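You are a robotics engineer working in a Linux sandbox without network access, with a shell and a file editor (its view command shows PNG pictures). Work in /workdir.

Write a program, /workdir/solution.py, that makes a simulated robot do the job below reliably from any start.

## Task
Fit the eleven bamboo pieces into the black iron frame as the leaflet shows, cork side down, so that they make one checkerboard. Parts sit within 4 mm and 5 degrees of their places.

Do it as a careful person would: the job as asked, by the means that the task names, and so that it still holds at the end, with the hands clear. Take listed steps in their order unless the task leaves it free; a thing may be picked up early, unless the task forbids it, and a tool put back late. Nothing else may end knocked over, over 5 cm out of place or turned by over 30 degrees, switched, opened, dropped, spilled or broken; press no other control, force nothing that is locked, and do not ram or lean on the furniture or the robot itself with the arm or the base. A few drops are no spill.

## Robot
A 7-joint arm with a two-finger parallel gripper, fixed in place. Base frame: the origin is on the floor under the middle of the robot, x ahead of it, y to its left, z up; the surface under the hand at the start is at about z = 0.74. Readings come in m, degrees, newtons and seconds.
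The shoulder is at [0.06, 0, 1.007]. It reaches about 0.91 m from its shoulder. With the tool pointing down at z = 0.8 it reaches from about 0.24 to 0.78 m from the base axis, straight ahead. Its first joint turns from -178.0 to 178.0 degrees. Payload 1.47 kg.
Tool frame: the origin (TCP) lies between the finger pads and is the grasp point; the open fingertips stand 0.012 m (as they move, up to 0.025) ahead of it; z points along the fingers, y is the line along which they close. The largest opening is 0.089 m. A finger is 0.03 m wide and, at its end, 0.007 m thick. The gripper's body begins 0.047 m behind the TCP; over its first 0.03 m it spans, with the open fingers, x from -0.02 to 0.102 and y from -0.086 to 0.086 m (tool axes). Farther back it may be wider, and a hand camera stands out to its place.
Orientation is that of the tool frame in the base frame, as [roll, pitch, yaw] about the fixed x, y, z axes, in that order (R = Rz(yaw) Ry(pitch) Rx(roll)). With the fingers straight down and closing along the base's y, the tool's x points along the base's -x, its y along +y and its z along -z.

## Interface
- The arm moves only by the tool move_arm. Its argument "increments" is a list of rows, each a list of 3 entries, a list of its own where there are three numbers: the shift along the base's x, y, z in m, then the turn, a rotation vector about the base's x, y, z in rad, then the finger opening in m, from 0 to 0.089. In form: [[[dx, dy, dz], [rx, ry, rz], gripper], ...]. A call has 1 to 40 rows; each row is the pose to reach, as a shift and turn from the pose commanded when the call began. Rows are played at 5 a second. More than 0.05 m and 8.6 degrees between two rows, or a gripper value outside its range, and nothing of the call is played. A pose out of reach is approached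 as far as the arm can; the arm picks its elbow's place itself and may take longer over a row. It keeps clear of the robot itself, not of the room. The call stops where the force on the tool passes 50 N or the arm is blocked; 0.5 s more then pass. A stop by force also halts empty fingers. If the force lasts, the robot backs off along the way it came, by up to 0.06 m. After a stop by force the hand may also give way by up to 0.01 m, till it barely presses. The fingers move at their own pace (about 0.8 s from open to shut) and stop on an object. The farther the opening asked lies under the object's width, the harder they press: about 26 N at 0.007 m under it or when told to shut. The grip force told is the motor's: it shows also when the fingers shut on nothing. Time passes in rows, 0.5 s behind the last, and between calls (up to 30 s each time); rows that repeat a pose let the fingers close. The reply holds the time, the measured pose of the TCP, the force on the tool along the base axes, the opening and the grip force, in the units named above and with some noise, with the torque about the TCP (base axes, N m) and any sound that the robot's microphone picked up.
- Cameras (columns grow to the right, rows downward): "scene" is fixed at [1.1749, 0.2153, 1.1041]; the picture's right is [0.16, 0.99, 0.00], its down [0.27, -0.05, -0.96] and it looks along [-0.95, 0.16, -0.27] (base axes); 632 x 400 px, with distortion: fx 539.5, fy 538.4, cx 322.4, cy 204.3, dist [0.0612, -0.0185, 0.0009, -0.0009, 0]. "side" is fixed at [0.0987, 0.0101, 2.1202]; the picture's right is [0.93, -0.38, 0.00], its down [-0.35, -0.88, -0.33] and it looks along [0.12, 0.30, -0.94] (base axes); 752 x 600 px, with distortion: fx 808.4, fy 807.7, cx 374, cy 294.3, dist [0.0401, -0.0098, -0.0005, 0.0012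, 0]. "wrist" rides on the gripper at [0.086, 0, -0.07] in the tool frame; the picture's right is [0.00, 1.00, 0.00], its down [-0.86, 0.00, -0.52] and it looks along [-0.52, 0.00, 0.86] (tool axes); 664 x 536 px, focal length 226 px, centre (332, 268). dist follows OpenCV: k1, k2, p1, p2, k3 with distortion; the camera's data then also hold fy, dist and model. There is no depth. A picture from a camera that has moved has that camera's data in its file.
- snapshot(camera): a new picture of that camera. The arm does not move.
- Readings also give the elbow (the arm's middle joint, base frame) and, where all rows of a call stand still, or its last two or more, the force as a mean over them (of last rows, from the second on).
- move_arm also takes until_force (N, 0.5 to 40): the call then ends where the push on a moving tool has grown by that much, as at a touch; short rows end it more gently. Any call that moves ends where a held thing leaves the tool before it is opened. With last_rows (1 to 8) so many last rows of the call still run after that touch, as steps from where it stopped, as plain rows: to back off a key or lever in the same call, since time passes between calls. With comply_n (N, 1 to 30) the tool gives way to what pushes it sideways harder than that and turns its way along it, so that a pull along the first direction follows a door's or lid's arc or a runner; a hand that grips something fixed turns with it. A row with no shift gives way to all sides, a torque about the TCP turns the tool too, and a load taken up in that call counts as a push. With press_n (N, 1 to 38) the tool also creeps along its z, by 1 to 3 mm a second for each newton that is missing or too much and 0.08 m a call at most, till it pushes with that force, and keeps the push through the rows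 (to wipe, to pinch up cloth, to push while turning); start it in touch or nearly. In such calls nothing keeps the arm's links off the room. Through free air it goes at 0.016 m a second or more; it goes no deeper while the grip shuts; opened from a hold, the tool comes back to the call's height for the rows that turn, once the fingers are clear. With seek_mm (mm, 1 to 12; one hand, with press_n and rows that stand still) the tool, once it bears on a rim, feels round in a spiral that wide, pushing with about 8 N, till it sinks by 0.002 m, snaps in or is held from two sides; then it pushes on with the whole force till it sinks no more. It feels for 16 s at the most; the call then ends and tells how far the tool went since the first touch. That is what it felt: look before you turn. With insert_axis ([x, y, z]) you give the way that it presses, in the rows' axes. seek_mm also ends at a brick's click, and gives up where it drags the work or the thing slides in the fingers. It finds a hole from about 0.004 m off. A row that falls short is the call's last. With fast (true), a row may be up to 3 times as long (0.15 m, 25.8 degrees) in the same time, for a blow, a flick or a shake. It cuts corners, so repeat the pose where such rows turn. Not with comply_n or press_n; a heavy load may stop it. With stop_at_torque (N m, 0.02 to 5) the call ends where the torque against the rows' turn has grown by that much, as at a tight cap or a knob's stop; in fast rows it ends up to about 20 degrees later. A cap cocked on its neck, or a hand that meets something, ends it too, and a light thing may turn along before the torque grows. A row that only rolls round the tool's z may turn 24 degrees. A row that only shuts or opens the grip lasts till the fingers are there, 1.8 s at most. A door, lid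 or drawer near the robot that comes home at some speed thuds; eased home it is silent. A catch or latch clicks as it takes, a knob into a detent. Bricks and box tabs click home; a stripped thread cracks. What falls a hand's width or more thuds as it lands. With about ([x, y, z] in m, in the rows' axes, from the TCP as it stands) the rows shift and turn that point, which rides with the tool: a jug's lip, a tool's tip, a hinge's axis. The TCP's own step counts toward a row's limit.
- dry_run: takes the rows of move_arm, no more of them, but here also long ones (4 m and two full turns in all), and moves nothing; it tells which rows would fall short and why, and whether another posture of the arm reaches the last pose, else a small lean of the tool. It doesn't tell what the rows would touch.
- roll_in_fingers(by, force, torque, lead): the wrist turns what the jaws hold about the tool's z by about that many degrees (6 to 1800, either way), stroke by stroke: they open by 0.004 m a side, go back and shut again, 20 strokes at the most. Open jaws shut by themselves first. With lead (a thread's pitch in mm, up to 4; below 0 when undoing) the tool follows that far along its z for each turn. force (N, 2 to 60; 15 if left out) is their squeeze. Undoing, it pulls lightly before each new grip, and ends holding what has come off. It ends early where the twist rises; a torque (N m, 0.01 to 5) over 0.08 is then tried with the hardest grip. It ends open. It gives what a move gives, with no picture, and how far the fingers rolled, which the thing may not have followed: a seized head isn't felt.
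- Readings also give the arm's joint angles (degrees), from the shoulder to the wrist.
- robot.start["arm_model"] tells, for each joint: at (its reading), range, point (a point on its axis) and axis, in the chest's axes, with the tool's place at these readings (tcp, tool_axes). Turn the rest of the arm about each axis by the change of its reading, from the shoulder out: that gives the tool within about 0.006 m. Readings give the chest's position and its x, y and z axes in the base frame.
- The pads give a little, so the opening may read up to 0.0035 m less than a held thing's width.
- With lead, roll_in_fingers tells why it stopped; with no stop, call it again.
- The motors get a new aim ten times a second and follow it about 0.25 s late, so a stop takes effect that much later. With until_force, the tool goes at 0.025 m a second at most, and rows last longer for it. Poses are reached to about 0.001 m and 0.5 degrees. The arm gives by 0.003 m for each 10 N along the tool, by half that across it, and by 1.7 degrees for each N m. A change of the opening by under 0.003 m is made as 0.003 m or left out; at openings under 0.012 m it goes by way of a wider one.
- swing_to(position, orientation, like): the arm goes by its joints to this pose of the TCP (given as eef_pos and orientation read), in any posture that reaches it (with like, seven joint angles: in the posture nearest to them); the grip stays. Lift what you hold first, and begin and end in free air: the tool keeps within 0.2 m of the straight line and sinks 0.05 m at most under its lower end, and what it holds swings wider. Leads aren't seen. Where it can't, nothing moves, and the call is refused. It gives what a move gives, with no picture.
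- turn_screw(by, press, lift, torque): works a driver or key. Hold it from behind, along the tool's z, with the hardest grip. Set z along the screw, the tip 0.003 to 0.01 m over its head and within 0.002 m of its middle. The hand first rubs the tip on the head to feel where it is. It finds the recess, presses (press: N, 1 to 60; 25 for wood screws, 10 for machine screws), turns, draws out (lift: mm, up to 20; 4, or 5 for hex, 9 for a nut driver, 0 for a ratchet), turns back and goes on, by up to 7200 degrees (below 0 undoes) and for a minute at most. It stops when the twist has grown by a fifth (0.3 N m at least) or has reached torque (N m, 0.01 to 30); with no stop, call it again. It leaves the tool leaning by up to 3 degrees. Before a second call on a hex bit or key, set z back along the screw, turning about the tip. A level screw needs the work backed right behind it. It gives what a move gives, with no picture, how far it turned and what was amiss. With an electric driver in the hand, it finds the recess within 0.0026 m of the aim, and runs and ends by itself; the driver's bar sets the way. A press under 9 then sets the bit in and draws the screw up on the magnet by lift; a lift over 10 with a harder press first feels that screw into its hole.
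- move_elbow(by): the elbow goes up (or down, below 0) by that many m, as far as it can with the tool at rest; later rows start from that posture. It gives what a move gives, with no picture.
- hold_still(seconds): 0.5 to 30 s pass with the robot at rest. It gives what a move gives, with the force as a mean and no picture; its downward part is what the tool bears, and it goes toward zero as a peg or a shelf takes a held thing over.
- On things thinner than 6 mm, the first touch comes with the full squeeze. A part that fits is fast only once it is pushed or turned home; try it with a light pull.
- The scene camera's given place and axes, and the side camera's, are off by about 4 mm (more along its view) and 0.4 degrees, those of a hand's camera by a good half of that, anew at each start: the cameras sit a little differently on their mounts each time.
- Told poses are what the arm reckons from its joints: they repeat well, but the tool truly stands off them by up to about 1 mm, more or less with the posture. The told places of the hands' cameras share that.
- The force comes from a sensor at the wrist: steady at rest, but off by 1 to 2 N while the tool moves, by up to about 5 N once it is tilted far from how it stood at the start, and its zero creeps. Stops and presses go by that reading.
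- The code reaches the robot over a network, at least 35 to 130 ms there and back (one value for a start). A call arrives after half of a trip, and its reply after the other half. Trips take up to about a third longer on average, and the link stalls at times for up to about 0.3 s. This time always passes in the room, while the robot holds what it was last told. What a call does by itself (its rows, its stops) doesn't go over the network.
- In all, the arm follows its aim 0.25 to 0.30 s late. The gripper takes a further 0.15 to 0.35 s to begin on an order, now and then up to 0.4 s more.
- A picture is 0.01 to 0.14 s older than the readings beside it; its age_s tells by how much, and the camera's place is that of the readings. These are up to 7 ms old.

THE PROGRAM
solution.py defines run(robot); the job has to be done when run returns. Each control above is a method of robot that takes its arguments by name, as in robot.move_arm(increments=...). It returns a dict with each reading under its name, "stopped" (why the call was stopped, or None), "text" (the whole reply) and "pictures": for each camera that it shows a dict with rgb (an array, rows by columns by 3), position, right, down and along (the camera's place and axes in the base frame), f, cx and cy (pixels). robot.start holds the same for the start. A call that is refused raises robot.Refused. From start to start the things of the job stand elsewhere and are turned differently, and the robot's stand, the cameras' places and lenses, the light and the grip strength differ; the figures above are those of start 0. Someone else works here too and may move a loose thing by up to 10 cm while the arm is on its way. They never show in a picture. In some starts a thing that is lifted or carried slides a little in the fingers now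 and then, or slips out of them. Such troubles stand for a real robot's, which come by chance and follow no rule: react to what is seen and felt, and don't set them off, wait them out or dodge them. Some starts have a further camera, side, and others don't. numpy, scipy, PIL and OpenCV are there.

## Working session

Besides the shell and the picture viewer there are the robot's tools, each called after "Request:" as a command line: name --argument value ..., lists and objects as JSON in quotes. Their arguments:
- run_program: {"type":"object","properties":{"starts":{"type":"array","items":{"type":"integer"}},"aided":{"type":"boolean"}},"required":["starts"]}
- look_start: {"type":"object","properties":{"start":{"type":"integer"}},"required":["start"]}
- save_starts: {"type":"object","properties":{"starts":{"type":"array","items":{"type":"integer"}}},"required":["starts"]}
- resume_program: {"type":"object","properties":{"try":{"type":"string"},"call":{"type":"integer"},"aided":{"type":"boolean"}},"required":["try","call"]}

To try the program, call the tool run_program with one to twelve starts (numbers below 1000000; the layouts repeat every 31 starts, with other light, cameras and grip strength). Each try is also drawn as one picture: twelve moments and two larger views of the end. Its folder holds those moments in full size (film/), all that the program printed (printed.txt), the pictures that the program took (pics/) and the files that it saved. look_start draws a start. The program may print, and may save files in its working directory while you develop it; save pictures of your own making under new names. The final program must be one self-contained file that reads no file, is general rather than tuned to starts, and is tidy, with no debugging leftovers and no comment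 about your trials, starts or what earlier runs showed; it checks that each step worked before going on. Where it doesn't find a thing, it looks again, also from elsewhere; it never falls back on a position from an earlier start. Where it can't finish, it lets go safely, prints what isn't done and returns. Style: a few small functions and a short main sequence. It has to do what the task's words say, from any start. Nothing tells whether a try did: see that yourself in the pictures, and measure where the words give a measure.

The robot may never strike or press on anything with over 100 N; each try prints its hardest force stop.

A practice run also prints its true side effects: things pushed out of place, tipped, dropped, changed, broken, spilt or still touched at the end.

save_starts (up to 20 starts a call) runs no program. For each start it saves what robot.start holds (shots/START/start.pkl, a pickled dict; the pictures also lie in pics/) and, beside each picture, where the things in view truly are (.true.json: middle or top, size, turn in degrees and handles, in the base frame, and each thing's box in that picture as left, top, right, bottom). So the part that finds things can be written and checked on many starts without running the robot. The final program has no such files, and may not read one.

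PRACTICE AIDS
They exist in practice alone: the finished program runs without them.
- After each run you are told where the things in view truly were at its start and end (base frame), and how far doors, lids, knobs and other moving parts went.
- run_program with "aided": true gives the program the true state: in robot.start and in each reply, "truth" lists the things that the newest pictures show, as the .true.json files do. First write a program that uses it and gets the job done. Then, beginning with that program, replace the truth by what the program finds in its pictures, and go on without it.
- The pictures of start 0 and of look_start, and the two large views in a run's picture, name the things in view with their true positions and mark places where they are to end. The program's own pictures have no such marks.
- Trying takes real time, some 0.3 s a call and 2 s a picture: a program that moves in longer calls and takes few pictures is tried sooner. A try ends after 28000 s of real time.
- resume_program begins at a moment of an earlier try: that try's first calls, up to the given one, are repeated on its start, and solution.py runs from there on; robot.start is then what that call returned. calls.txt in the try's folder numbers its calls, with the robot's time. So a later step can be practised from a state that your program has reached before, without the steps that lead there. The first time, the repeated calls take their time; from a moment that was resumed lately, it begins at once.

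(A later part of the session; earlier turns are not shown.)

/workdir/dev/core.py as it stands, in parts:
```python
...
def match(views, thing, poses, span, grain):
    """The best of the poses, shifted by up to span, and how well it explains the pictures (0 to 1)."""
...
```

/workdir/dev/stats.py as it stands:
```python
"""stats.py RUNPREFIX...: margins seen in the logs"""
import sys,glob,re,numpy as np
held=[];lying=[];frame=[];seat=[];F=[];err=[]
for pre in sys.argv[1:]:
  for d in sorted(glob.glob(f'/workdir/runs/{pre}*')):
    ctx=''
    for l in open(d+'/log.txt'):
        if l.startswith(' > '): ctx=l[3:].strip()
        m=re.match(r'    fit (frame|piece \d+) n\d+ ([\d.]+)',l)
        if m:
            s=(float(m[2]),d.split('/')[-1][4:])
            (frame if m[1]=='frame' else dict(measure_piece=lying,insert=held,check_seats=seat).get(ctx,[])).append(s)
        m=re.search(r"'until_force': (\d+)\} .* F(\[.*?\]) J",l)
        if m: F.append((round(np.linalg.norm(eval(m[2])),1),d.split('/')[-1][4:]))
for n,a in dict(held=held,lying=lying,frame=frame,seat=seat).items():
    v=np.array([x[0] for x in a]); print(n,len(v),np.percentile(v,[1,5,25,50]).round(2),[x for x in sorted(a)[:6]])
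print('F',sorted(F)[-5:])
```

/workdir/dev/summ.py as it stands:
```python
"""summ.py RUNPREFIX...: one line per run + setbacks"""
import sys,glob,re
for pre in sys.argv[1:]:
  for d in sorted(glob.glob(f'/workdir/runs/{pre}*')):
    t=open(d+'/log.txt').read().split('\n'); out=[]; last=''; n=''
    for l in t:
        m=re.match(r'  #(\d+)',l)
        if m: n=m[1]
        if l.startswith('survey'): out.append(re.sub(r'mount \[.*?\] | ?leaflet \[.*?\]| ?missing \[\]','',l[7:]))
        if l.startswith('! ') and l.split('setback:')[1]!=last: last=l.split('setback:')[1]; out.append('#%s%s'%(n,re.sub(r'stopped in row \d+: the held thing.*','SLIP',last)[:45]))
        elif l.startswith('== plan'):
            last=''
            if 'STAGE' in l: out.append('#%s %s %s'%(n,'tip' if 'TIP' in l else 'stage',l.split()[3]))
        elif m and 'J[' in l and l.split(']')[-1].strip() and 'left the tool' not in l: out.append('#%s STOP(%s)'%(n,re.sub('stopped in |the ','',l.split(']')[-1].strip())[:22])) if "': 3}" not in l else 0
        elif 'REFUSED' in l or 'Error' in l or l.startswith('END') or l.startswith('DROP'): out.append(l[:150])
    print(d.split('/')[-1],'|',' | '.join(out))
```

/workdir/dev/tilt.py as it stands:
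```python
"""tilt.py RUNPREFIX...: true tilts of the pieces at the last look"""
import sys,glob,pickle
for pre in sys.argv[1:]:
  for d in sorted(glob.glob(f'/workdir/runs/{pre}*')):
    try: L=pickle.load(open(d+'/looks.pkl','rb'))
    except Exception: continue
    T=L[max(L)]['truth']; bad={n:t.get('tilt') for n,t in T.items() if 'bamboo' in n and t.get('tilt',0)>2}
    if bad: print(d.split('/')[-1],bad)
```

Request:
run_program --starts '[341,343,344,345,346,347,348,350,351,352,353,354]' --aided true

```text
start 341: the program ran to its end; ended at 417 s after 247 calls; force stops 0; side effects: none; picture: runs/031_start341/film.png
truly, at the start (base frame, m): iron frame middle [0.294, 0.52, 0.749], turned -1.0 degrees; long bamboo piece middle [0.137, 0.344, 0.75], turned -122.0 degrees; square bamboo piece middle [0.214, 0.284, 0.75], turned 126.0 degrees; corner bamboo piece middle [0.346, 0.301, 0.75], turned -33.0 degrees; hooked bamboo piece middle [0.481, 0.332, 0.75], turned -168.0 degrees; stepped bamboo piece middle [0.455, 0.547, 0.75], turned 9.0 degrees; tee bamboo piece middle [0.139, 0.512, 0.75], turned -83.0 degrees; notched bamboo piece middle [0.535, 0.466, 0.75], turned 12.0 degrees; thick bamboo piece middle [0.135, 0.591, 0.75], turned 173.0 degrees; zigzag bamboo piece middle [0.006, 0.577, 0.75], turned -66.0 degrees; angle bamboo piece middle [0.584, 0.377, 0.75], turned -162.0 degrees; crooked bamboo piece middle [0.047, 0.376, 0.75], turned 73.0 degrees; leaflet middle [0.31, 0.737, 0.873], turned 0.0 degrees
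truly, at the end (base frame, m): iron frame middle [0.294, 0.52, 0.749], turned -1.0 degrees; long bamboo piece middle [0.251, 0.446, 0.758], turned -1.0 degrees; square bamboo piece middle [0.293, 0.478, 0.758], turned 180.0 degrees; corner bamboo piece middle [0.23, 0.499, 0.758], turned -1.0 degrees; hooked bamboo piece middle [0.314, 0.467, 0.758], turned -1.0 degrees; stepped bamboo piece middle [0.23, 0.53, 0.758], turned -1.0 degrees; tee bamboo piece middle [0.356, 0.508, 0.758], turned -1.0 degrees; notched bamboo piece middle [0.347, 0.539, 0.758], turned -1.0 degrees; thick bamboo piece middle [0.356, 0.465, 0.758], turned -1.0 degrees; zigzag bamboo piece middle [0.262, 0.53, 0.758], turned 0.0 degrees; angle bamboo piece middle [0.241, 0.488, 0.758], turned -1.0 degrees; crooked bamboo piece middle [0.304, 0.53, 0.758], turned 180.0 degrees; leaflet middle [0.31, 0.737, 0.873], turned 0.0 degrees; corn holder middle [-0.066, 0.47, 0.749], turned 160.0 degrees; corn holder middle [-0.107, 0.566, 0.749], turned -165.0 degrees; half corn cob middle [-0.11, 0.328, 0.762], turned -10.0 degrees
All eleven pieces sit in the frame.
calls 247 seated 11 cpu 48 tilted {}

start 343: the program ran to its end; ended at 560 s after 318 calls; force stops 0; side effects: none; picture: runs/031_start343/film.png
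truly, at the start (base frame, m): iron frame middle [0.364, 0.518, 0.749], turned -1.0 degrees; long bamboo piece middle [0.447, 0.282, 0.75], turned 170.0 degrees; square bamboo piece middle [0.582, 0.438, 0.75], turned -167.0 degrees; corner bamboo piece middle [0.535, 0.307, 0.75], turned 95.0 degrees; hooked bamboo piece middle [0.453, 0.373, 0.75], turned -102.0 degrees; stepped bamboo piece middle [0.596, 0.543, 0.75], turned 159.0 degrees; tee bamboo piece middle [0.304, 0.325, 0.75], turned -157.0 degrees; notched bamboo piece middle [0.522, 0.564, 0.75], turned 76.0 degrees; thick bamboo piece middle [0.205, 0.501, 0.75], turned -162.0 degrees; zigzag bamboo piece middle [0.048, 0.543, 0.75], turned -86.0 degrees; angle bamboo piece middle [0.613, 0.311, 0.75], turned 169.0 degrees; crooked bamboo piece middle [0.134, 0.363, 0.75], turned 99.0 degrees; corn holder middle [-0.016, 0.47, 0.749], turned 160.0 degrees; leaflet middle [0.36, 0.737, 0.873], turned 0.0 degrees; half corn cob middle [-0.06, 0.328, 0.762], turned -10.0 degrees; corn holder middle [-0.057, 0.566, 0.749], turned -165.0 degrees
truly, at the end (base frame, m): iron frame middle [0.364, 0.518, 0.749], turned -1.0 degrees; long bamboo piece middle [0.322, 0.443, 0.758], turned -1.0 degrees; square bamboo piece middle [0.364, 0.475, 0.758], turned 179.0 degrees; corner bamboo piece middle [0.301, 0.498, 0.758], turned -1.0 degrees; hooked bamboo piece middle [0.385, 0.464, 0.758], turned -1.0 degrees; stepped bamboo piece middle [0.301, 0.529, 0.758], turned -1.0 degrees; tee bamboo piece middle [0.428, 0.506, 0.758], turned -1.0 degrees; notched bamboo piece middle [0.418, 0.537, 0.758], turned -1.0 degrees; thick bamboo piece middle [0.426, 0.463, 0.758], turned -1.0 degrees; zigzag bamboo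 piece middle [0.334, 0.528, 0.758], turned -1.0 degrees; angle bamboo piece middle [0.311, 0.486, 0.758], turned -1.0 degrees; crooked bamboo piece middle [0.375, 0.527, 0.758], turned 180.0 degrees; leaflet middle [0.36, 0.737, 0.873], turned 0.0 degrees; corn holder middle [-0.016, 0.47, 0.749], turned 160.0 degrees; corn holder middle [-0.057, 0.566, 0.749], turned -165.0 degrees; half corn cob middle [-0.06, 0.328, 0.762], turned -10.0 degrees
All eleven pieces sit in the frame.
calls 318 seated 11 cpu 67 tilted {}

start 344: the program ran to its end; ended at 454 s after 263 calls; force stops 0; side effects: none; picture: runs/031_start344/film.png
truly, at the start (base frame, m): iron frame middle [0.369, 0.57, 0.749], turned -3.0 degrees; long bamboo piece middle [0.403, 0.319, 0.75], turned 167.0 degrees; square bamboo piece middle [0.603, 0.603, 0.75], turned 4.0 degrees; corner bamboo piece middle [0.625, 0.395, 0.75], turned -42.0 degrees; hooked bamboo piece middle [0.241, 0.396, 0.75], turned -40.0 degrees; stepped bamboo piece middle [0.541, 0.399, 0.75], turned 45.0 degrees; tee bamboo piece middle [0.094, 0.337, 0.75], turned -19.0 degrees; notched bamboo piece middle [0.512, 0.572, 0.75], turned 78.0 degrees; thick bamboo piece middle [0.175, 0.611, 0.75], turned 41.0 degrees; zigzag bamboo piece middle [0.346, 0.401, 0.75], turned -162.0 degrees; angle bamboo piece middle [0.593, 0.509, 0.75], turned -10.0 degrees; crooked bamboo piece middle [0.114, 0.503, 0.75], turned 19.0 degrees; corn holder middle [-0.016, 0.52, 0.749], turned 160.0 degrees; half corn cob middle [-0.06, 0.378, 0.762], turned -10.0 degrees; corn holder middle [-0.103, 0.504, 0.749], turned 120.0 degrees; corn holder middle [-0.057, 0.616, 0.749], turned -165.0 degrees
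truly, at the end (base frame, m): iron frame middle [0.369, 0.57, 0.749], turned -3.0 degrees; long bamboo piece middle [0.322, 0.498, 0.758], turned -3.0 degrees; square bamboo piece middle [0.367, 0.527, 0.758], turned 177.0 degrees; corner bamboo piece middle [0.304, 0.552, 0.758], turned -3.0 degrees; hooked bamboo piece middle [0.387, 0.516, 0.758], turned -3.0 degrees; stepped bamboo piece middle [0.306, 0.583, 0.758], turned -3.0 degrees; tee bamboo piece middle [0.431, 0.555, 0.758], turned -3.0 degrees; notched bamboo piece middle [0.423, 0.586, 0.758], turned -3.0 degrees; thick bamboo piece middle [0.429, 0.513, 0.758], turned -3.0 degrees; zigzag bamboo piece middle [0.338, 0.582, 0.758], turned -3.0 degrees; angle bamboo piece middle [0.314, 0.541, 0.758], turned -2.0 degrees; crooked bamboo piece middle [0.379, 0.579, 0.758], turned 177.0 degrees; leaflet middle [0.36, 0.787, 0.873], turned 0.0 degrees; corn holder middle [-0.016, 0.52, 0.749], turned 160.0 degrees; corn holder middle [-0.057, 0.616, 0.749], turned -165.0 degrees; half corn cob middle [-0.06, 0.378, 0.762], turned -10.0 degrees
All eleven pieces sit in the frame.
calls 263 seated 11 cpu 51 tilted {}

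start 345: the program ran to its end; ended at 500 s after 288 calls; force stops 0; side effects: none; picture: runs/031_start345/film.png
truly, at the start (base frame, m): iron frame middle [0.36, 0.565, 0.749], turned 0.0 degrees; long bamboo piece middle [0.178, 0.47, 0.75], turned -83.0 degrees; square bamboo piece middle [0.397, 0.423, 0.75], turned 53.0 degrees; corner bamboo piece middle [0.617, 0.35, 0.75], turned 171.0 degrees; hooked bamboo piece middle [0.318, 0.398, 0.75], turned -21.0 degrees; stepped bamboo piece middle [0.539, 0.475, 0.75], turned -33.0 degrees; tee bamboo piece middle [0.226, 0.363, 0.75], turned -41.0 degrees; notched bamboo piece middle [0.607, 0.562, 0.75], turned -11.0 degrees; thick bamboo piece middle [0.182, 0.608, 0.75], turned -40.0 degrees; zigzag bamboo piece middle [0.07, 0.716, 0.75], turned -136.0 degrees; angle bamboo piece middle [0.448, 0.334, 0.75], turned 146.0 degrees; crooked bamboo piece middle [0.108, 0.392, 0.75], turned -13.0 degrees
truly, at the end (base frame, m): iron frame middle [0.36, 0.565, 0.749], turned 0.0 degrees; long bamboo piece middle [0.318, 0.491, 0.758], turned 0.0 degrees; square bamboo piece middle [0.36, 0.522, 0.758], turned -180.0 degrees; corner bamboo piece middle [0.297, 0.543, 0.758], turned 0.0 degrees; hooked bamboo piece middle [0.381, 0.512, 0.758], turned 0.0 degrees; stepped bamboo piece middle [0.297, 0.574, 0.758], turned 0.0 degrees; tee bamboo piece middle [0.423, 0.554, 0.758], turned 0.0 degrees; notched bamboo piece middle [0.413, 0.585, 0.758], turned 0.0 degrees; thick bamboo piece middle [0.423, 0.512, 0.758], turned 0.0 degrees; zigzag bamboo piece middle [0.329, 0.574, 0.758], turned 0.0 degrees; angle bamboo piece middle [0.307, 0.532, 0.758], turned 0.0 degrees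; crooked bamboo piece middle [0.37, 0.575, 0.758], turned 1.0 degrees; leaflet middle [0.36, 0.787, 0.873], turned 0.0 degrees; corn holder middle [-0.016, 0.52, 0.749], turned 160.0 degrees; corn holder middle [-0.057, 0.616, 0.749], turned -165.0 degrees; half corn cob middle [-0.06, 0.378, 0.762], turned -10.0 degrees
All eleven pieces sit in the frame.
calls 288 seated 11 cpu 58 tilted {}

start 346: the program ran to its end; ended at 489 s after 275 calls; force stops 0; side effects: none; picture: runs/031_start346/film.png
truly, at the start (base frame, m): iron frame middle [0.305, 0.517, 0.749], turned 86.0 degrees; long bamboo piece middle [0.055, 0.366, 0.75], turned -51.0 degrees; square bamboo piece middle [0.398, 0.335, 0.75], turned -30.0 degrees; corner bamboo piece middle [0.282, 0.346, 0.75], turned -61.0 degrees; hooked bamboo piece middle [0.2, 0.319, 0.75], turned 178.0 degrees; stepped bamboo piece middle [0.46, 0.494, 0.75], turned 66.0 degrees; tee bamboo piece middle [0.042, 0.558, 0.75], turned -175.0 degrees; notched bamboo piece middle [0.468, 0.578, 0.75], turned -155.0 degrees; thick bamboo piece middle [0.142, 0.547, 0.75], turned 112.0 degrees; zigzag bamboo piece middle [0.02, 0.464, 0.75], turned 109.0 degrees; angle bamboo piece middle [0.517, 0.395, 0.75], turned 90.0 degrees; crooked bamboo piece middle [0.15, 0.408, 0.75], turned 169.0 degrees
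truly, at the end (base frame, m): iron frame middle [0.305, 0.517, 0.749], turned 86.0 degrees; long bamboo piece middle [0.376, 0.47, 0.758], turned 86.0 degrees; square bamboo piece middle [0.348, 0.514, 0.758], turned 86.0 degrees; corner bamboo piece middle [0.323, 0.452, 0.758], turned 86.0 degrees; hooked bamboo piece middle [0.36, 0.534, 0.758], turned 86.0 degrees; stepped bamboo piece middle [0.291, 0.454, 0.758], turned 86.0 degrees; tee bamboo piece middle [0.321, 0.58, 0.758], turned 86.0 degrees; notched bamboo piece middle [0.289, 0.571, 0.758], turned 86.0 degrees; thick bamboo piece middle [0.363, 0.576, 0.758], turned 86.0 degrees; zigzag bamboo piece middle [0.293, 0.487, 0.758], turned 86.0 degrees; angle bamboo piece middle [0.334, 0.463, 0.758], turned 86.0 degrees; crooked bamboo piece middle [0.296, 0.528, 0.758], turned -94.0 degrees; leaflet middle [0.31, 0.737, 0.873], turned 0.0 degrees; corn holder middle [-0.066, 0.47, 0.749], turned 160.0 degrees; corn holder middle [-0.107, 0.566, 0.749], turned -165.0 degrees; half corn cob middle [-0.11, 0.328, 0.762], turned -10.0 degrees
All eleven pieces sit in the frame.
calls 275 seated 11 cpu 55 tilted {}

start 347: the program ran to its end; ended at 399 s after 241 calls; force stops 0; side effects: none; picture: runs/031_start347/film.png
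truly, at the start (base frame, m): iron frame middle [0.41, 0.565, 0.749], turned 0.0 degrees; long bamboo piece middle [0.131, 0.549, 0.75], turned -62.0 degrees; square bamboo piece middle [0.539, 0.418, 0.75], turned 133.0 degrees; corner bamboo piece middle [0.557, 0.334, 0.75], turned -90.0 degrees; hooked bamboo piece middle [0.271, 0.374, 0.75], turned -165.0 degrees; stepped bamboo piece middle [0.564, 0.499, 0.75], turned 112.0 degrees; tee bamboo piece middle [0.118, 0.69, 0.75], turned 109.0 degrees; notched bamboo piece middle [0.376, 0.396, 0.75], turned -165.0 degrees; thick bamboo piece middle [0.23, 0.458, 0.75], turned 115.0 degrees; zigzag bamboo piece middle [0.241, 0.596, 0.75], turned -84.0 degrees; angle bamboo piece middle [0.67, 0.377, 0.75], turned -99.0 degrees; crooked bamboo piece middle [0.157, 0.361, 0.75], turned 165.0 degrees; corn holder middle [0.033, 0.52, 0.749], turned 160.0 degrees; half corn cob middle [-0.01, 0.378, 0.762], turned -10.0 degrees; corn holder middle [-0.053, 0.504, 0.749], turned 120.0 degrees; corn holder middle [-0.007, 0.616, 0.749], turned -165.0 degrees
truly, at the end (base frame, m): iron frame middle [0.41, 0.565, 0.749], turned 0.0 degrees; long bamboo piece middle [0.368, 0.49, 0.758], turned 0.0 degrees; square bamboo piece middle [0.409, 0.522, 0.758], turned -180.0 degrees; corner bamboo piece middle [0.347, 0.543, 0.758], turned -1.0 degrees; hooked bamboo piece middle [0.431, 0.512, 0.758], turned 0.0 degrees; stepped bamboo piece middle [0.347, 0.574, 0.758], turned -1.0 degrees; tee bamboo piece middle [0.473, 0.554, 0.758], turned 0.0 degrees; notched bamboo piece middle [0.462, 0.585, 0.758], turned 0.0 degrees; thick bamboo piece middle [0.473, 0.512, 0.758], turned -1.0 degrees; zigzag bamboo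 piece middle [0.379, 0.574, 0.758], turned 0.0 degrees; angle bamboo piece middle [0.357, 0.532, 0.758], turned 0.0 degrees; crooked bamboo piece middle [0.42, 0.574, 0.758], turned -180.0 degrees; leaflet middle [0.42, 0.778, 0.873], turned 0.0 degrees; corn holder middle [0.033, 0.52, 0.749], turned 160.0 degrees; corn holder middle [-0.007, 0.616, 0.749], turned -165.0 degrees; half corn cob middle [-0.01, 0.378, 0.762], turned -10.0 degrees
All eleven pieces sit in the frame.
calls 241 seated 11 cpu 40 tilted {}

start 348: the program ran to its end; ended at 396 s after 234 calls; force stops 0; side effects: none; picture: runs/031_start348/film.png
truly, at the start (base frame, m): iron frame middle [0.462, 0.526, 0.749], turned -1.0 degrees; long bamboo piece middle [0.452, 0.33, 0.75], turned -112.0 degrees; square bamboo piece middle [0.359, 0.362, 0.75], turned -123.0 degrees; corner bamboo piece middle [0.541, 0.309, 0.75], turned -157.0 degrees; hooked bamboo piece middle [0.259, 0.353, 0.75], turned -13.0 degrees; stepped bamboo piece middle [0.648, 0.436, 0.75], turned 5.0 degrees; tee bamboo piece middle [0.191, 0.278, 0.75], turned 88.0 degrees; notched bamboo piece middle [0.629, 0.521, 0.75], turned -172.0 degrees; thick bamboo piece middle [0.301, 0.485, 0.75], turned -146.0 degrees; zigzag bamboo piece middle [0.192, 0.567, 0.75], turned -2.0 degrees; angle bamboo piece middle [0.674, 0.348, 0.75], turned 76.0 degrees; crooked bamboo piece middle [0.166, 0.379, 0.75], turned -113.0 degrees; half corn cob middle [0.04, 0.328, 0.762], turned -10.0 degrees; corn holder middle [0.084, 0.47, 0.749], turned 160.0 degrees; corn holder middle [-0.003, 0.454, 0.749], turned 120.0 degrees
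truly, at the end (base frame, m): iron frame middle [0.462, 0.526, 0.749], turned -1.0 degrees; long bamboo piece middle [0.418, 0.453, 0.758], turned -1.0 degrees; square bamboo piece middle [0.462, 0.483, 0.758], turned -1.0 degrees; corner bamboo piece middle [0.398, 0.506, 0.758], turned -2.0 degrees; hooked bamboo piece middle [0.482, 0.472, 0.758], turned -1.0 degrees; stepped bamboo piece middle [0.399, 0.537, 0.758], turned -1.0 degrees; tee bamboo piece middle [0.525, 0.514, 0.758], turned -1.0 degrees; notched bamboo piece middle [0.515, 0.545, 0.758], turned -1.0 degrees; thick bamboo piece middle [0.524, 0.472, 0.758], turned -1.0 degrees; zigzag bamboo piece middle [0.431, 0.536, 0.758], turned -1.0 degrees; angle bamboo piece middle [0.409, 0.495, 0.758], turned -1.0 degrees; crooked bamboo piece middle [0.472, 0.535, 0.758], turned -1.0 degrees; leaflet middle [0.46, 0.737, 0.873], turned 0.0 degrees; corn holder middle [0.084, 0.47, 0.749], turned 160.0 degrees; corn holder middle [0.043, 0.566, 0.749], turned -165.0 degrees; half corn cob middle [0.04, 0.328, 0.762], turned -10.0 degrees
All eleven pieces sit in the frame.
calls 234 seated 11 cpu 44 tilted {}

start 350: the program ran to its end; ended at 427 s after 261 calls; force stops 0; side effects: none; picture: runs/031_start350/film.png
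truly, at the start (base frame, m): iron frame middle [0.461, 0.573, 0.749], turned 2.0 degrees; long bamboo piece middle [0.292, 0.369, 0.75], turned -85.0 degrees; square bamboo piece middle [0.513, 0.346, 0.75], turned -46.0 degrees; corner bamboo piece middle [0.586, 0.402, 0.75], turned 56.0 degrees; hooked bamboo piece middle [0.188, 0.518, 0.75], turned -87.0 degrees; stepped bamboo piece middle [0.658, 0.602, 0.75], turned -86.0 degrees; tee bamboo piece middle [0.294, 0.515, 0.75], turned 70.0 degrees; notched bamboo piece middle [0.654, 0.528, 0.75], turned 9.0 degrees; thick bamboo piece middle [0.431, 0.385, 0.75], turned -57.0 degrees; zigzag bamboo piece middle [0.264, 0.626, 0.75], turned -5.0 degrees; angle bamboo piece middle [0.678, 0.399, 0.75], turned 82.0 degrees; crooked bamboo piece middle [0.19, 0.368, 0.75], turned -58.0 degrees; half corn cob middle [0.04, 0.378, 0.762], turned -10.0 degrees; corn holder middle [0.084, 0.52, 0.749], turned 160.0 degrees; corn holder middle [-0.003, 0.504, 0.749], turned 120.0 degrees; corn holder middle [0.043, 0.616, 0.749], turned -165.0 degrees
truly, at the end (base frame, m): iron frame middle [0.461, 0.573, 0.749], turned 2.0 degrees; long bamboo piece middle [0.422, 0.497, 0.758], turned 2.0 degrees; square bamboo piece middle [0.463, 0.53, 0.758], turned 2.0 degrees; corner bamboo piece middle [0.399, 0.55, 0.758], turned 2.0 degrees; hooked bamboo piece middle [0.484, 0.521, 0.758], turned 3.0 degrees; stepped bamboo piece middle [0.397, 0.581, 0.758], turned 2.0 degrees; tee bamboo piece middle [0.525, 0.564, 0.758], turned 2.0 degrees; notched bamboo piece middle [0.513, 0.595, 0.758], turned 2.0 degrees; thick bamboo piece middle [0.526, 0.523, 0.758], turned 3.0 degrees; zigzag bamboo piece middle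 [0.429, 0.581, 0.758], turned 2.0 degrees; angle bamboo piece middle [0.41, 0.539, 0.758], turned 2.0 degrees; crooked bamboo piece middle [0.47, 0.583, 0.758], turned 2.0 degrees; leaflet middle [0.46, 0.787, 0.873], turned 0.0 degrees; corn holder middle [0.084, 0.52, 0.749], turned 160.0 degrees; half corn cob middle [0.04, 0.378, 0.762], turned -10.0 degrees; corn holder middle [0.043, 0.616, 0.749], turned -165.0 degrees
All eleven pieces sit in the frame.
calls 261 seated 11 cpu 41 tilted {}

start 351: the program ran to its end; ended at 431 s after 246 calls; force stops 0; side effects: none; picture: runs/031_start351/film.png
truly, at the start (base frame, m): iron frame middle [0.239, 0.487, 0.749], turned 3.0 degrees; long bamboo piece middle [0.118, 0.325, 0.75], turned -1.0 degrees; square bamboo piece middle [0.409, 0.408, 0.75], turned -70.0 degrees; corner bamboo piece middle [0.409, 0.505, 0.75], turned 176.0 degrees; hooked bamboo piece middle [0.302, 0.318, 0.75], turned 7.0 degrees; stepped bamboo piece middle [0.397, 0.58, 0.75], turned 170.0 degrees; tee bamboo piece middle [0.22, 0.331, 0.75], turned -153.0 degrees; notched bamboo piece middle [0.499, 0.522, 0.75], turned -17.0 degrees; thick bamboo piece middle [0.083, 0.59, 0.75], turned -62.0 degrees; zigzag bamboo piece middle [-0.021, 0.647, 0.75], turned 17.0 degrees; angle bamboo piece middle [0.513, 0.421, 0.75], turned -139.0 degrees; crooked bamboo piece middle [0.054, 0.391, 0.75], turned 13.0 degrees; leaflet middle [0.26, 0.737, 0.873], turned 0.0 degrees
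truly, at the end (base frame, m): iron frame middle [0.239, 0.487, 0.749], turned 3.0 degrees; long bamboo piece middle [0.201, 0.41, 0.758], turned 3.0 degrees; square bamboo piece middle [0.241, 0.445, 0.758], turned 3.0 degrees; corner bamboo piece middle [0.177, 0.462, 0.758], turned 3.0 degrees; hooked bamboo piece middle [0.262, 0.436, 0.758], turned 2.0 degrees; stepped bamboo piece middle [0.175, 0.493, 0.758], turned 3.0 degrees; tee bamboo piece middle [0.303, 0.48, 0.758], turned 3.0 degrees; notched bamboo piece middle [0.291, 0.511, 0.758], turned 3.0 degrees; thick bamboo piece middle [0.306, 0.439, 0.758], turned 4.0 degrees; zigzag bamboo piece middle [0.207, 0.495, 0.758], turned 3.0 degrees; angle bamboo piece middle [0.188, 0.453, 0.758], turned 3.0 degrees; crooked bamboo piece middle [0.249, 0.498, 0.758], turned -177.0 degrees; leaflet middle [0.26, 0.737, 0.873], turned 0.0 degrees; corn holder middle [-0.116, 0.47, 0.749], turned 160.0 degrees; half corn cob middle [-0.16, 0.328, 0.762], turned -10.0 degrees; corn holder middle [-0.157, 0.566, 0.749], turned -165.0 degrees
All eleven pieces sit in the frame.
calls 246 seated 11 cpu 57 tilted {}

start 352: the program ran to its end; ended at 372 s after 222 calls; force stops 0; side effects: none; picture: runs/031_start352/film.png
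truly, at the start (base frame, m): iron frame middle [0.411, 0.518, 0.749], turned 0.0 degrees; long bamboo piece middle [0.332, 0.379, 0.75], turned 8.0 degrees; square bamboo piece middle [0.444, 0.374, 0.75], turned -8.0 degrees; corner bamboo piece middle [0.575, 0.414, 0.75], turned 50.0 degrees; hooked bamboo piece middle [0.103, 0.304, 0.75], turned -9.0 degrees; stepped bamboo piece middle [0.394, 0.291, 0.75], turned 49.0 degrees; tee bamboo piece middle [0.218, 0.322, 0.75], turned 132.0 degrees; notched bamboo piece middle [0.524, 0.328, 0.75], turned -84.0 degrees; thick bamboo piece middle [0.254, 0.484, 0.75], turned 76.0 degrees; zigzag bamboo piece middle [0.243, 0.572, 0.75], turned 105.0 degrees; angle bamboo piece middle [0.616, 0.537, 0.75], turned -70.0 degrees; crooked bamboo piece middle [0.14, 0.523, 0.75], turned 116.0 degrees
truly, at the end (base frame, m): iron frame middle [0.411, 0.518, 0.749], turned 0.0 degrees; long bamboo piece middle [0.369, 0.443, 0.758], turned 0.0 degrees; square bamboo piece middle [0.411, 0.475, 0.758], turned 1.0 degrees; corner bamboo piece middle [0.348, 0.495, 0.758], turned 1.0 degrees; hooked bamboo piece middle [0.432, 0.465, 0.758], turned 0.0 degrees; stepped bamboo piece middle [0.348, 0.527, 0.758], turned 1.0 degrees; tee bamboo piece middle [0.474, 0.507, 0.758], turned 0.0 degrees; notched bamboo piece middle [0.463, 0.538, 0.758], turned 1.0 degrees; thick bamboo piece middle [0.474, 0.466, 0.758], turned 0.0 degrees; zigzag bamboo piece middle [0.38, 0.527, 0.758], turned 1.0 degrees; angle bamboo piece middle [0.359, 0.484, 0.758], turned 0.0 degrees; crooked bamboo piece middle [0.421, 0.527, 0.758], turned -179.0 degrees; leaflet middle [0.414, 0.73, 0.873], turned -1.0 degrees; corn holder middle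 [0.034, 0.47, 0.749], turned 160.0 degrees; corn holder middle [-0.007, 0.566, 0.749], turned -165.0 degrees; half corn cob middle [-0.01, 0.328, 0.762], turned -10.0 degrees
All eleven pieces sit in the frame.
calls 222 seated 11 cpu 43 tilted {}

start 353: the program ran to its end; ended at 446 s after 243 calls; force stops 0; side effects: none; picture: runs/031_start353/film.png
truly, at the start (base frame, m): iron frame middle [0.406, 0.517, 0.749], turned 1.0 degrees; long bamboo piece middle [0.386, 0.363, 0.75], turned -45.0 degrees; square bamboo piece middle [0.668, 0.465, 0.75], turned -125.0 degrees; corner bamboo piece middle [0.365, 0.281, 0.75], turned 19.0 degrees; hooked bamboo piece middle [0.258, 0.305, 0.75], turned 142.0 degrees; stepped bamboo piece middle [0.604, 0.337, 0.75], turned -162.0 degrees; tee bamboo piece middle [0.204, 0.446, 0.75], turned -147.0 degrees; notched bamboo piece middle [0.578, 0.467, 0.75], turned -164.0 degrees; thick bamboo piece middle [0.22, 0.551, 0.75], turned -159.0 degrees; zigzag bamboo piece middle [0.118, 0.542, 0.75], turned -100.0 degrees; angle bamboo piece middle [0.663, 0.624, 0.75], turned -158.0 degrees; crooked bamboo piece middle [0.16, 0.326, 0.75], turned -95.0 degrees; half corn cob middle [-0.01, 0.328, 0.762], turned -10.0 degrees
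truly, at the end (base frame, m): iron frame middle [0.406, 0.517, 0.749], turned 1.0 degrees; long bamboo piece middle [0.364, 0.442, 0.758], turned 1.0 degrees; square bamboo piece middle [0.406, 0.475, 0.758], turned 1.0 degrees; corner bamboo piece middle [0.343, 0.495, 0.758], turned 1.0 degrees; hooked bamboo piece middle [0.427, 0.464, 0.758], turned 1.0 degrees; stepped bamboo piece middle [0.342, 0.526, 0.758], turned 0.0 degrees; tee bamboo piece middle [0.469, 0.507, 0.758], turned 1.0 degrees; notched bamboo piece middle [0.457, 0.538, 0.758], turned 1.0 degrees; thick bamboo piece middle [0.469, 0.464, 0.758], turned 1.0 degrees; zigzag bamboo piece middle [0.374, 0.527, 0.758], turned 1.0 degrees; angle bamboo piece middle [0.353, 0.485, 0.758], turned 1.0 degrees; crooked bamboo piece middle [0.416, 0.527, 0.758], turned 0.0 degrees; leaflet middle [0.388, 0.729, 0.873], turned -1.0 degrees; corn holder middle [0.034, 0.47, 0.749], turned 160.0 degrees; corn holder middle [-0.007, 0.566, 0.749], turned -165.0 degrees; half corn cob middle [-0.01, 0.328, 0.762], turned -10.0 degrees
All eleven pieces sit in the frame.
calls 243 seated 11 cpu 52 tilted {}

start 354: the program ran to its end; ended at 378 s after 223 calls; force stops 0; side effects: none; picture: runs/031_start354/film.png
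truly, at the start (base frame, m): iron frame middle [0.403, 0.407, 0.749], turned -42.0 degrees; long bamboo piece middle [0.181, 0.403, 0.75], turned -152.0 degrees; square bamboo piece middle [0.281, 0.298, 0.75], turned 88.0 degrees; corner bamboo piece middle [0.584, 0.344, 0.75], turned -150.0 degrees; hooked bamboo piece middle [0.17, 0.497, 0.75], turned 117.0 degrees; stepped bamboo piece middle [0.353, 0.226, 0.75], turned 79.0 degrees; tee bamboo piece middle [0.248, 0.533, 0.75], turned 41.0 degrees; notched bamboo piece middle [0.52, 0.249, 0.75], turned -114.0 degrees; thick bamboo piece middle [0.293, 0.725, 0.75], turned -45.0 degrees; zigzag bamboo piece middle [0.316, 0.61, 0.75], turned 89.0 degrees; angle bamboo piece middle [0.448, 0.171, 0.75], turned -99.0 degrees; crooked bamboo piece middle [0.082, 0.539, 0.75], turned -80.0 degrees
truly, at the end (base frame, m): iron frame middle [0.403, 0.407, 0.749], turned -42.0 degrees; long bamboo piece middle [0.322, 0.379, 0.758], turned -42.0 degrees; square bamboo piece middle [0.375, 0.375, 0.758], turned 139.0 degrees; corner bamboo piece middle [0.341, 0.433, 0.758], turned -42.0 degrees; hooked bamboo piece middle [0.384, 0.354, 0.758], turned -42.0 degrees; stepped bamboo piece middle [0.363, 0.456, 0.758], turned -41.0 degrees; tee bamboo piece middle [0.442, 0.357, 0.758], turned -41.0 degrees; notched bamboo piece middle [0.456, 0.387, 0.758], turned -42.0 degrees; thick bamboo piece middle [0.415, 0.326, 0.758], turned -41.0 degrees; zigzag bamboo piece middle [0.386, 0.435, 0.758], turned -41.0 degrees; angle bamboo piece middle [0.343, 0.418, 0.758], turned -42.0 degrees; crooked bamboo piece middle [0.417, 0.408, 0.758], turned -41.0 degrees; leaflet middle [0.561, 0.604, 0.873], turned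 -46.0 degrees; corn holder middle [0.109, 0.698, 0.749], turned 115.0 degrees; half corn cob middle [-0.023, 0.628, 0.762], turned -55.0 degrees
All eleven pieces sit in the frame.
calls 223 seated 11 cpu 39 tilted {}
```

```bash
cd /workdir/dev; python summ.py 031; python tilt.py 031; python stats.py 031; cat > bad.py <<'E'
"""bad.py RUN: seat checks accepted although truth says tilted or off"""
import glob,re,sys
for pre in sys.argv[1:]:
  for d in sorted(glob.glob(f'/workdir/runs/{pre}*')):
    n=0
    for l in open(d+'/log.txt'):
        m=re.match(r'  #(\d+)',l)
        if m: n=int(m[1])
        m=re.match(r'\s+fit (piece \d+|frame) n\d+ ([\d.]+) moved.*?vs truth \[(.*?)\] yaw (\S+) tilt (\S+) mytilt (\S+)',l)
        if m and float(m[2])>=.65:
            e=[float(x) for x in m[3].split()]; t=float(m[5]) if m[5]!='None' else 0
            if (e[0]**2+e[1]**2)**.5>2.2 or abs(e[2])>2.2 or abs(t-float(m[6]))>3: print(d.split('/')[-1],n,m[1],m[2],e,'tilt',t,m[6],'SLOT' if 'slot' in l else '')
E
python bad.py 031
```

```text
031_start341 |  | #119 piece 6 has slid in the fingers | END seated 11
031_start343 |  | #38 piece 2 has slid in the fingers | #52 SLIP | #87 SLIP | #220 piece 8 is not where it was | END seated 11
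031_start344 |  | #149 stage 8 | #213 piece 10 is not where it was | END seated 11
031_start345 |  | #56 piece 3 has slid in the fingers | #129 SLIP | #224 the fingers did not close on piece 10 | #228 piece 10 is not where it was | END seated 11
031_start346 |  | #160 piece 8 has slid in the fingers | #240 piece 11 has slid in the fingers | END seated 11
031_start347 |  | END seated 11
031_start348 |  | #64 stage 4 | END seated 11
031_start350 |  | #37 piece 2 is not where it was | END seated 11
031_start351 |  | #18 STOP(row 10: force on tool ) | #18 the fingers met something at piece 1 | #22 piece 1 is not where it was | #217 SLIP | END seated 11
031_start352 |  | END seated 11
031_start353 |  | #118 stage 7 | END seated 11
031_start354 |  | #29 STOP(row 9: force on tool c) | END seated 11
held 137 [0.86 0.92 0.95 0.96] [(0.83, 'start352'), (0.85, 'start343'), (0.89, 'start350'), (0.9, 'start341'), (0.9, 'start353'), (0.91, 'start345')]
lying 176 [0.14 0.9  0.92 0.94] [(0.05, 'start345'), (0.13, 'start350'), (0.15, 'start343'), (0.15, 'start344'), (0.33, 'start351'), (0.86, 'start341')]
frame 301 [0.8  0.87 0.95 0.97] [(0.76, 'start343'), (0.76, 'start343'), (0.8, 'start348'), (0.8, 'start348'), (0.8, 'start351'), (0.8, 'start351')]
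seat 292 [0.85 0.9  0.93 0.95] [(0.82, 'start341'), (0.82, 'start354'), (0.85, 'start346'), (0.85, 'start351'), (0.86, 'start354'), (0.86, 'start354')]
F [(np.float64(2.9), 'start343'), (np.float64(3.2), 'start346'), (np.float64(3.6), 'start350'), (np.float64(3.8), 'start350'), (np.float64(4.0), 'start345')]
031_start341 5 frame 0.98 [-4.3, -2.1, -0.0] tilt 0.0 0 
031_start343 81 frame 0.96 [1.4, -1.9, 0.9] tilt 0.0 0 
031_start343 142 frame 0.92 [1.8, -1.4, 0.6] tilt 0.0 0 
031_start343 207 frame 0.98 [1.7, -1.5, 0.5] tilt 0.0 0 
031_start344 5 frame 0.98 [2.2, -2.0, -0.0] tilt 0.0 0 
031_start345 5 frame 0.98 [2.5, 2.4, 0.0] tilt 0.0 0 
031_start346 160 piece 8 0.94 [0.4, 2.2, 2.1] tilt 1.0 0 
031_start346 240 piece 11 0.95 [-2.2, 0.2, 2.3] tilt 1.0 3 
031_start350 5 frame 0.97 [2.9, -1.9, 0.0] tilt 0.0 0 
031_start352 8 frame 0.98 [-4.0, -0.6, 0.0] tilt 0.0 0 
031_start353 5 frame 0.98 [-2.7, -1.8, -0.0] tilt 0.0 0 
```

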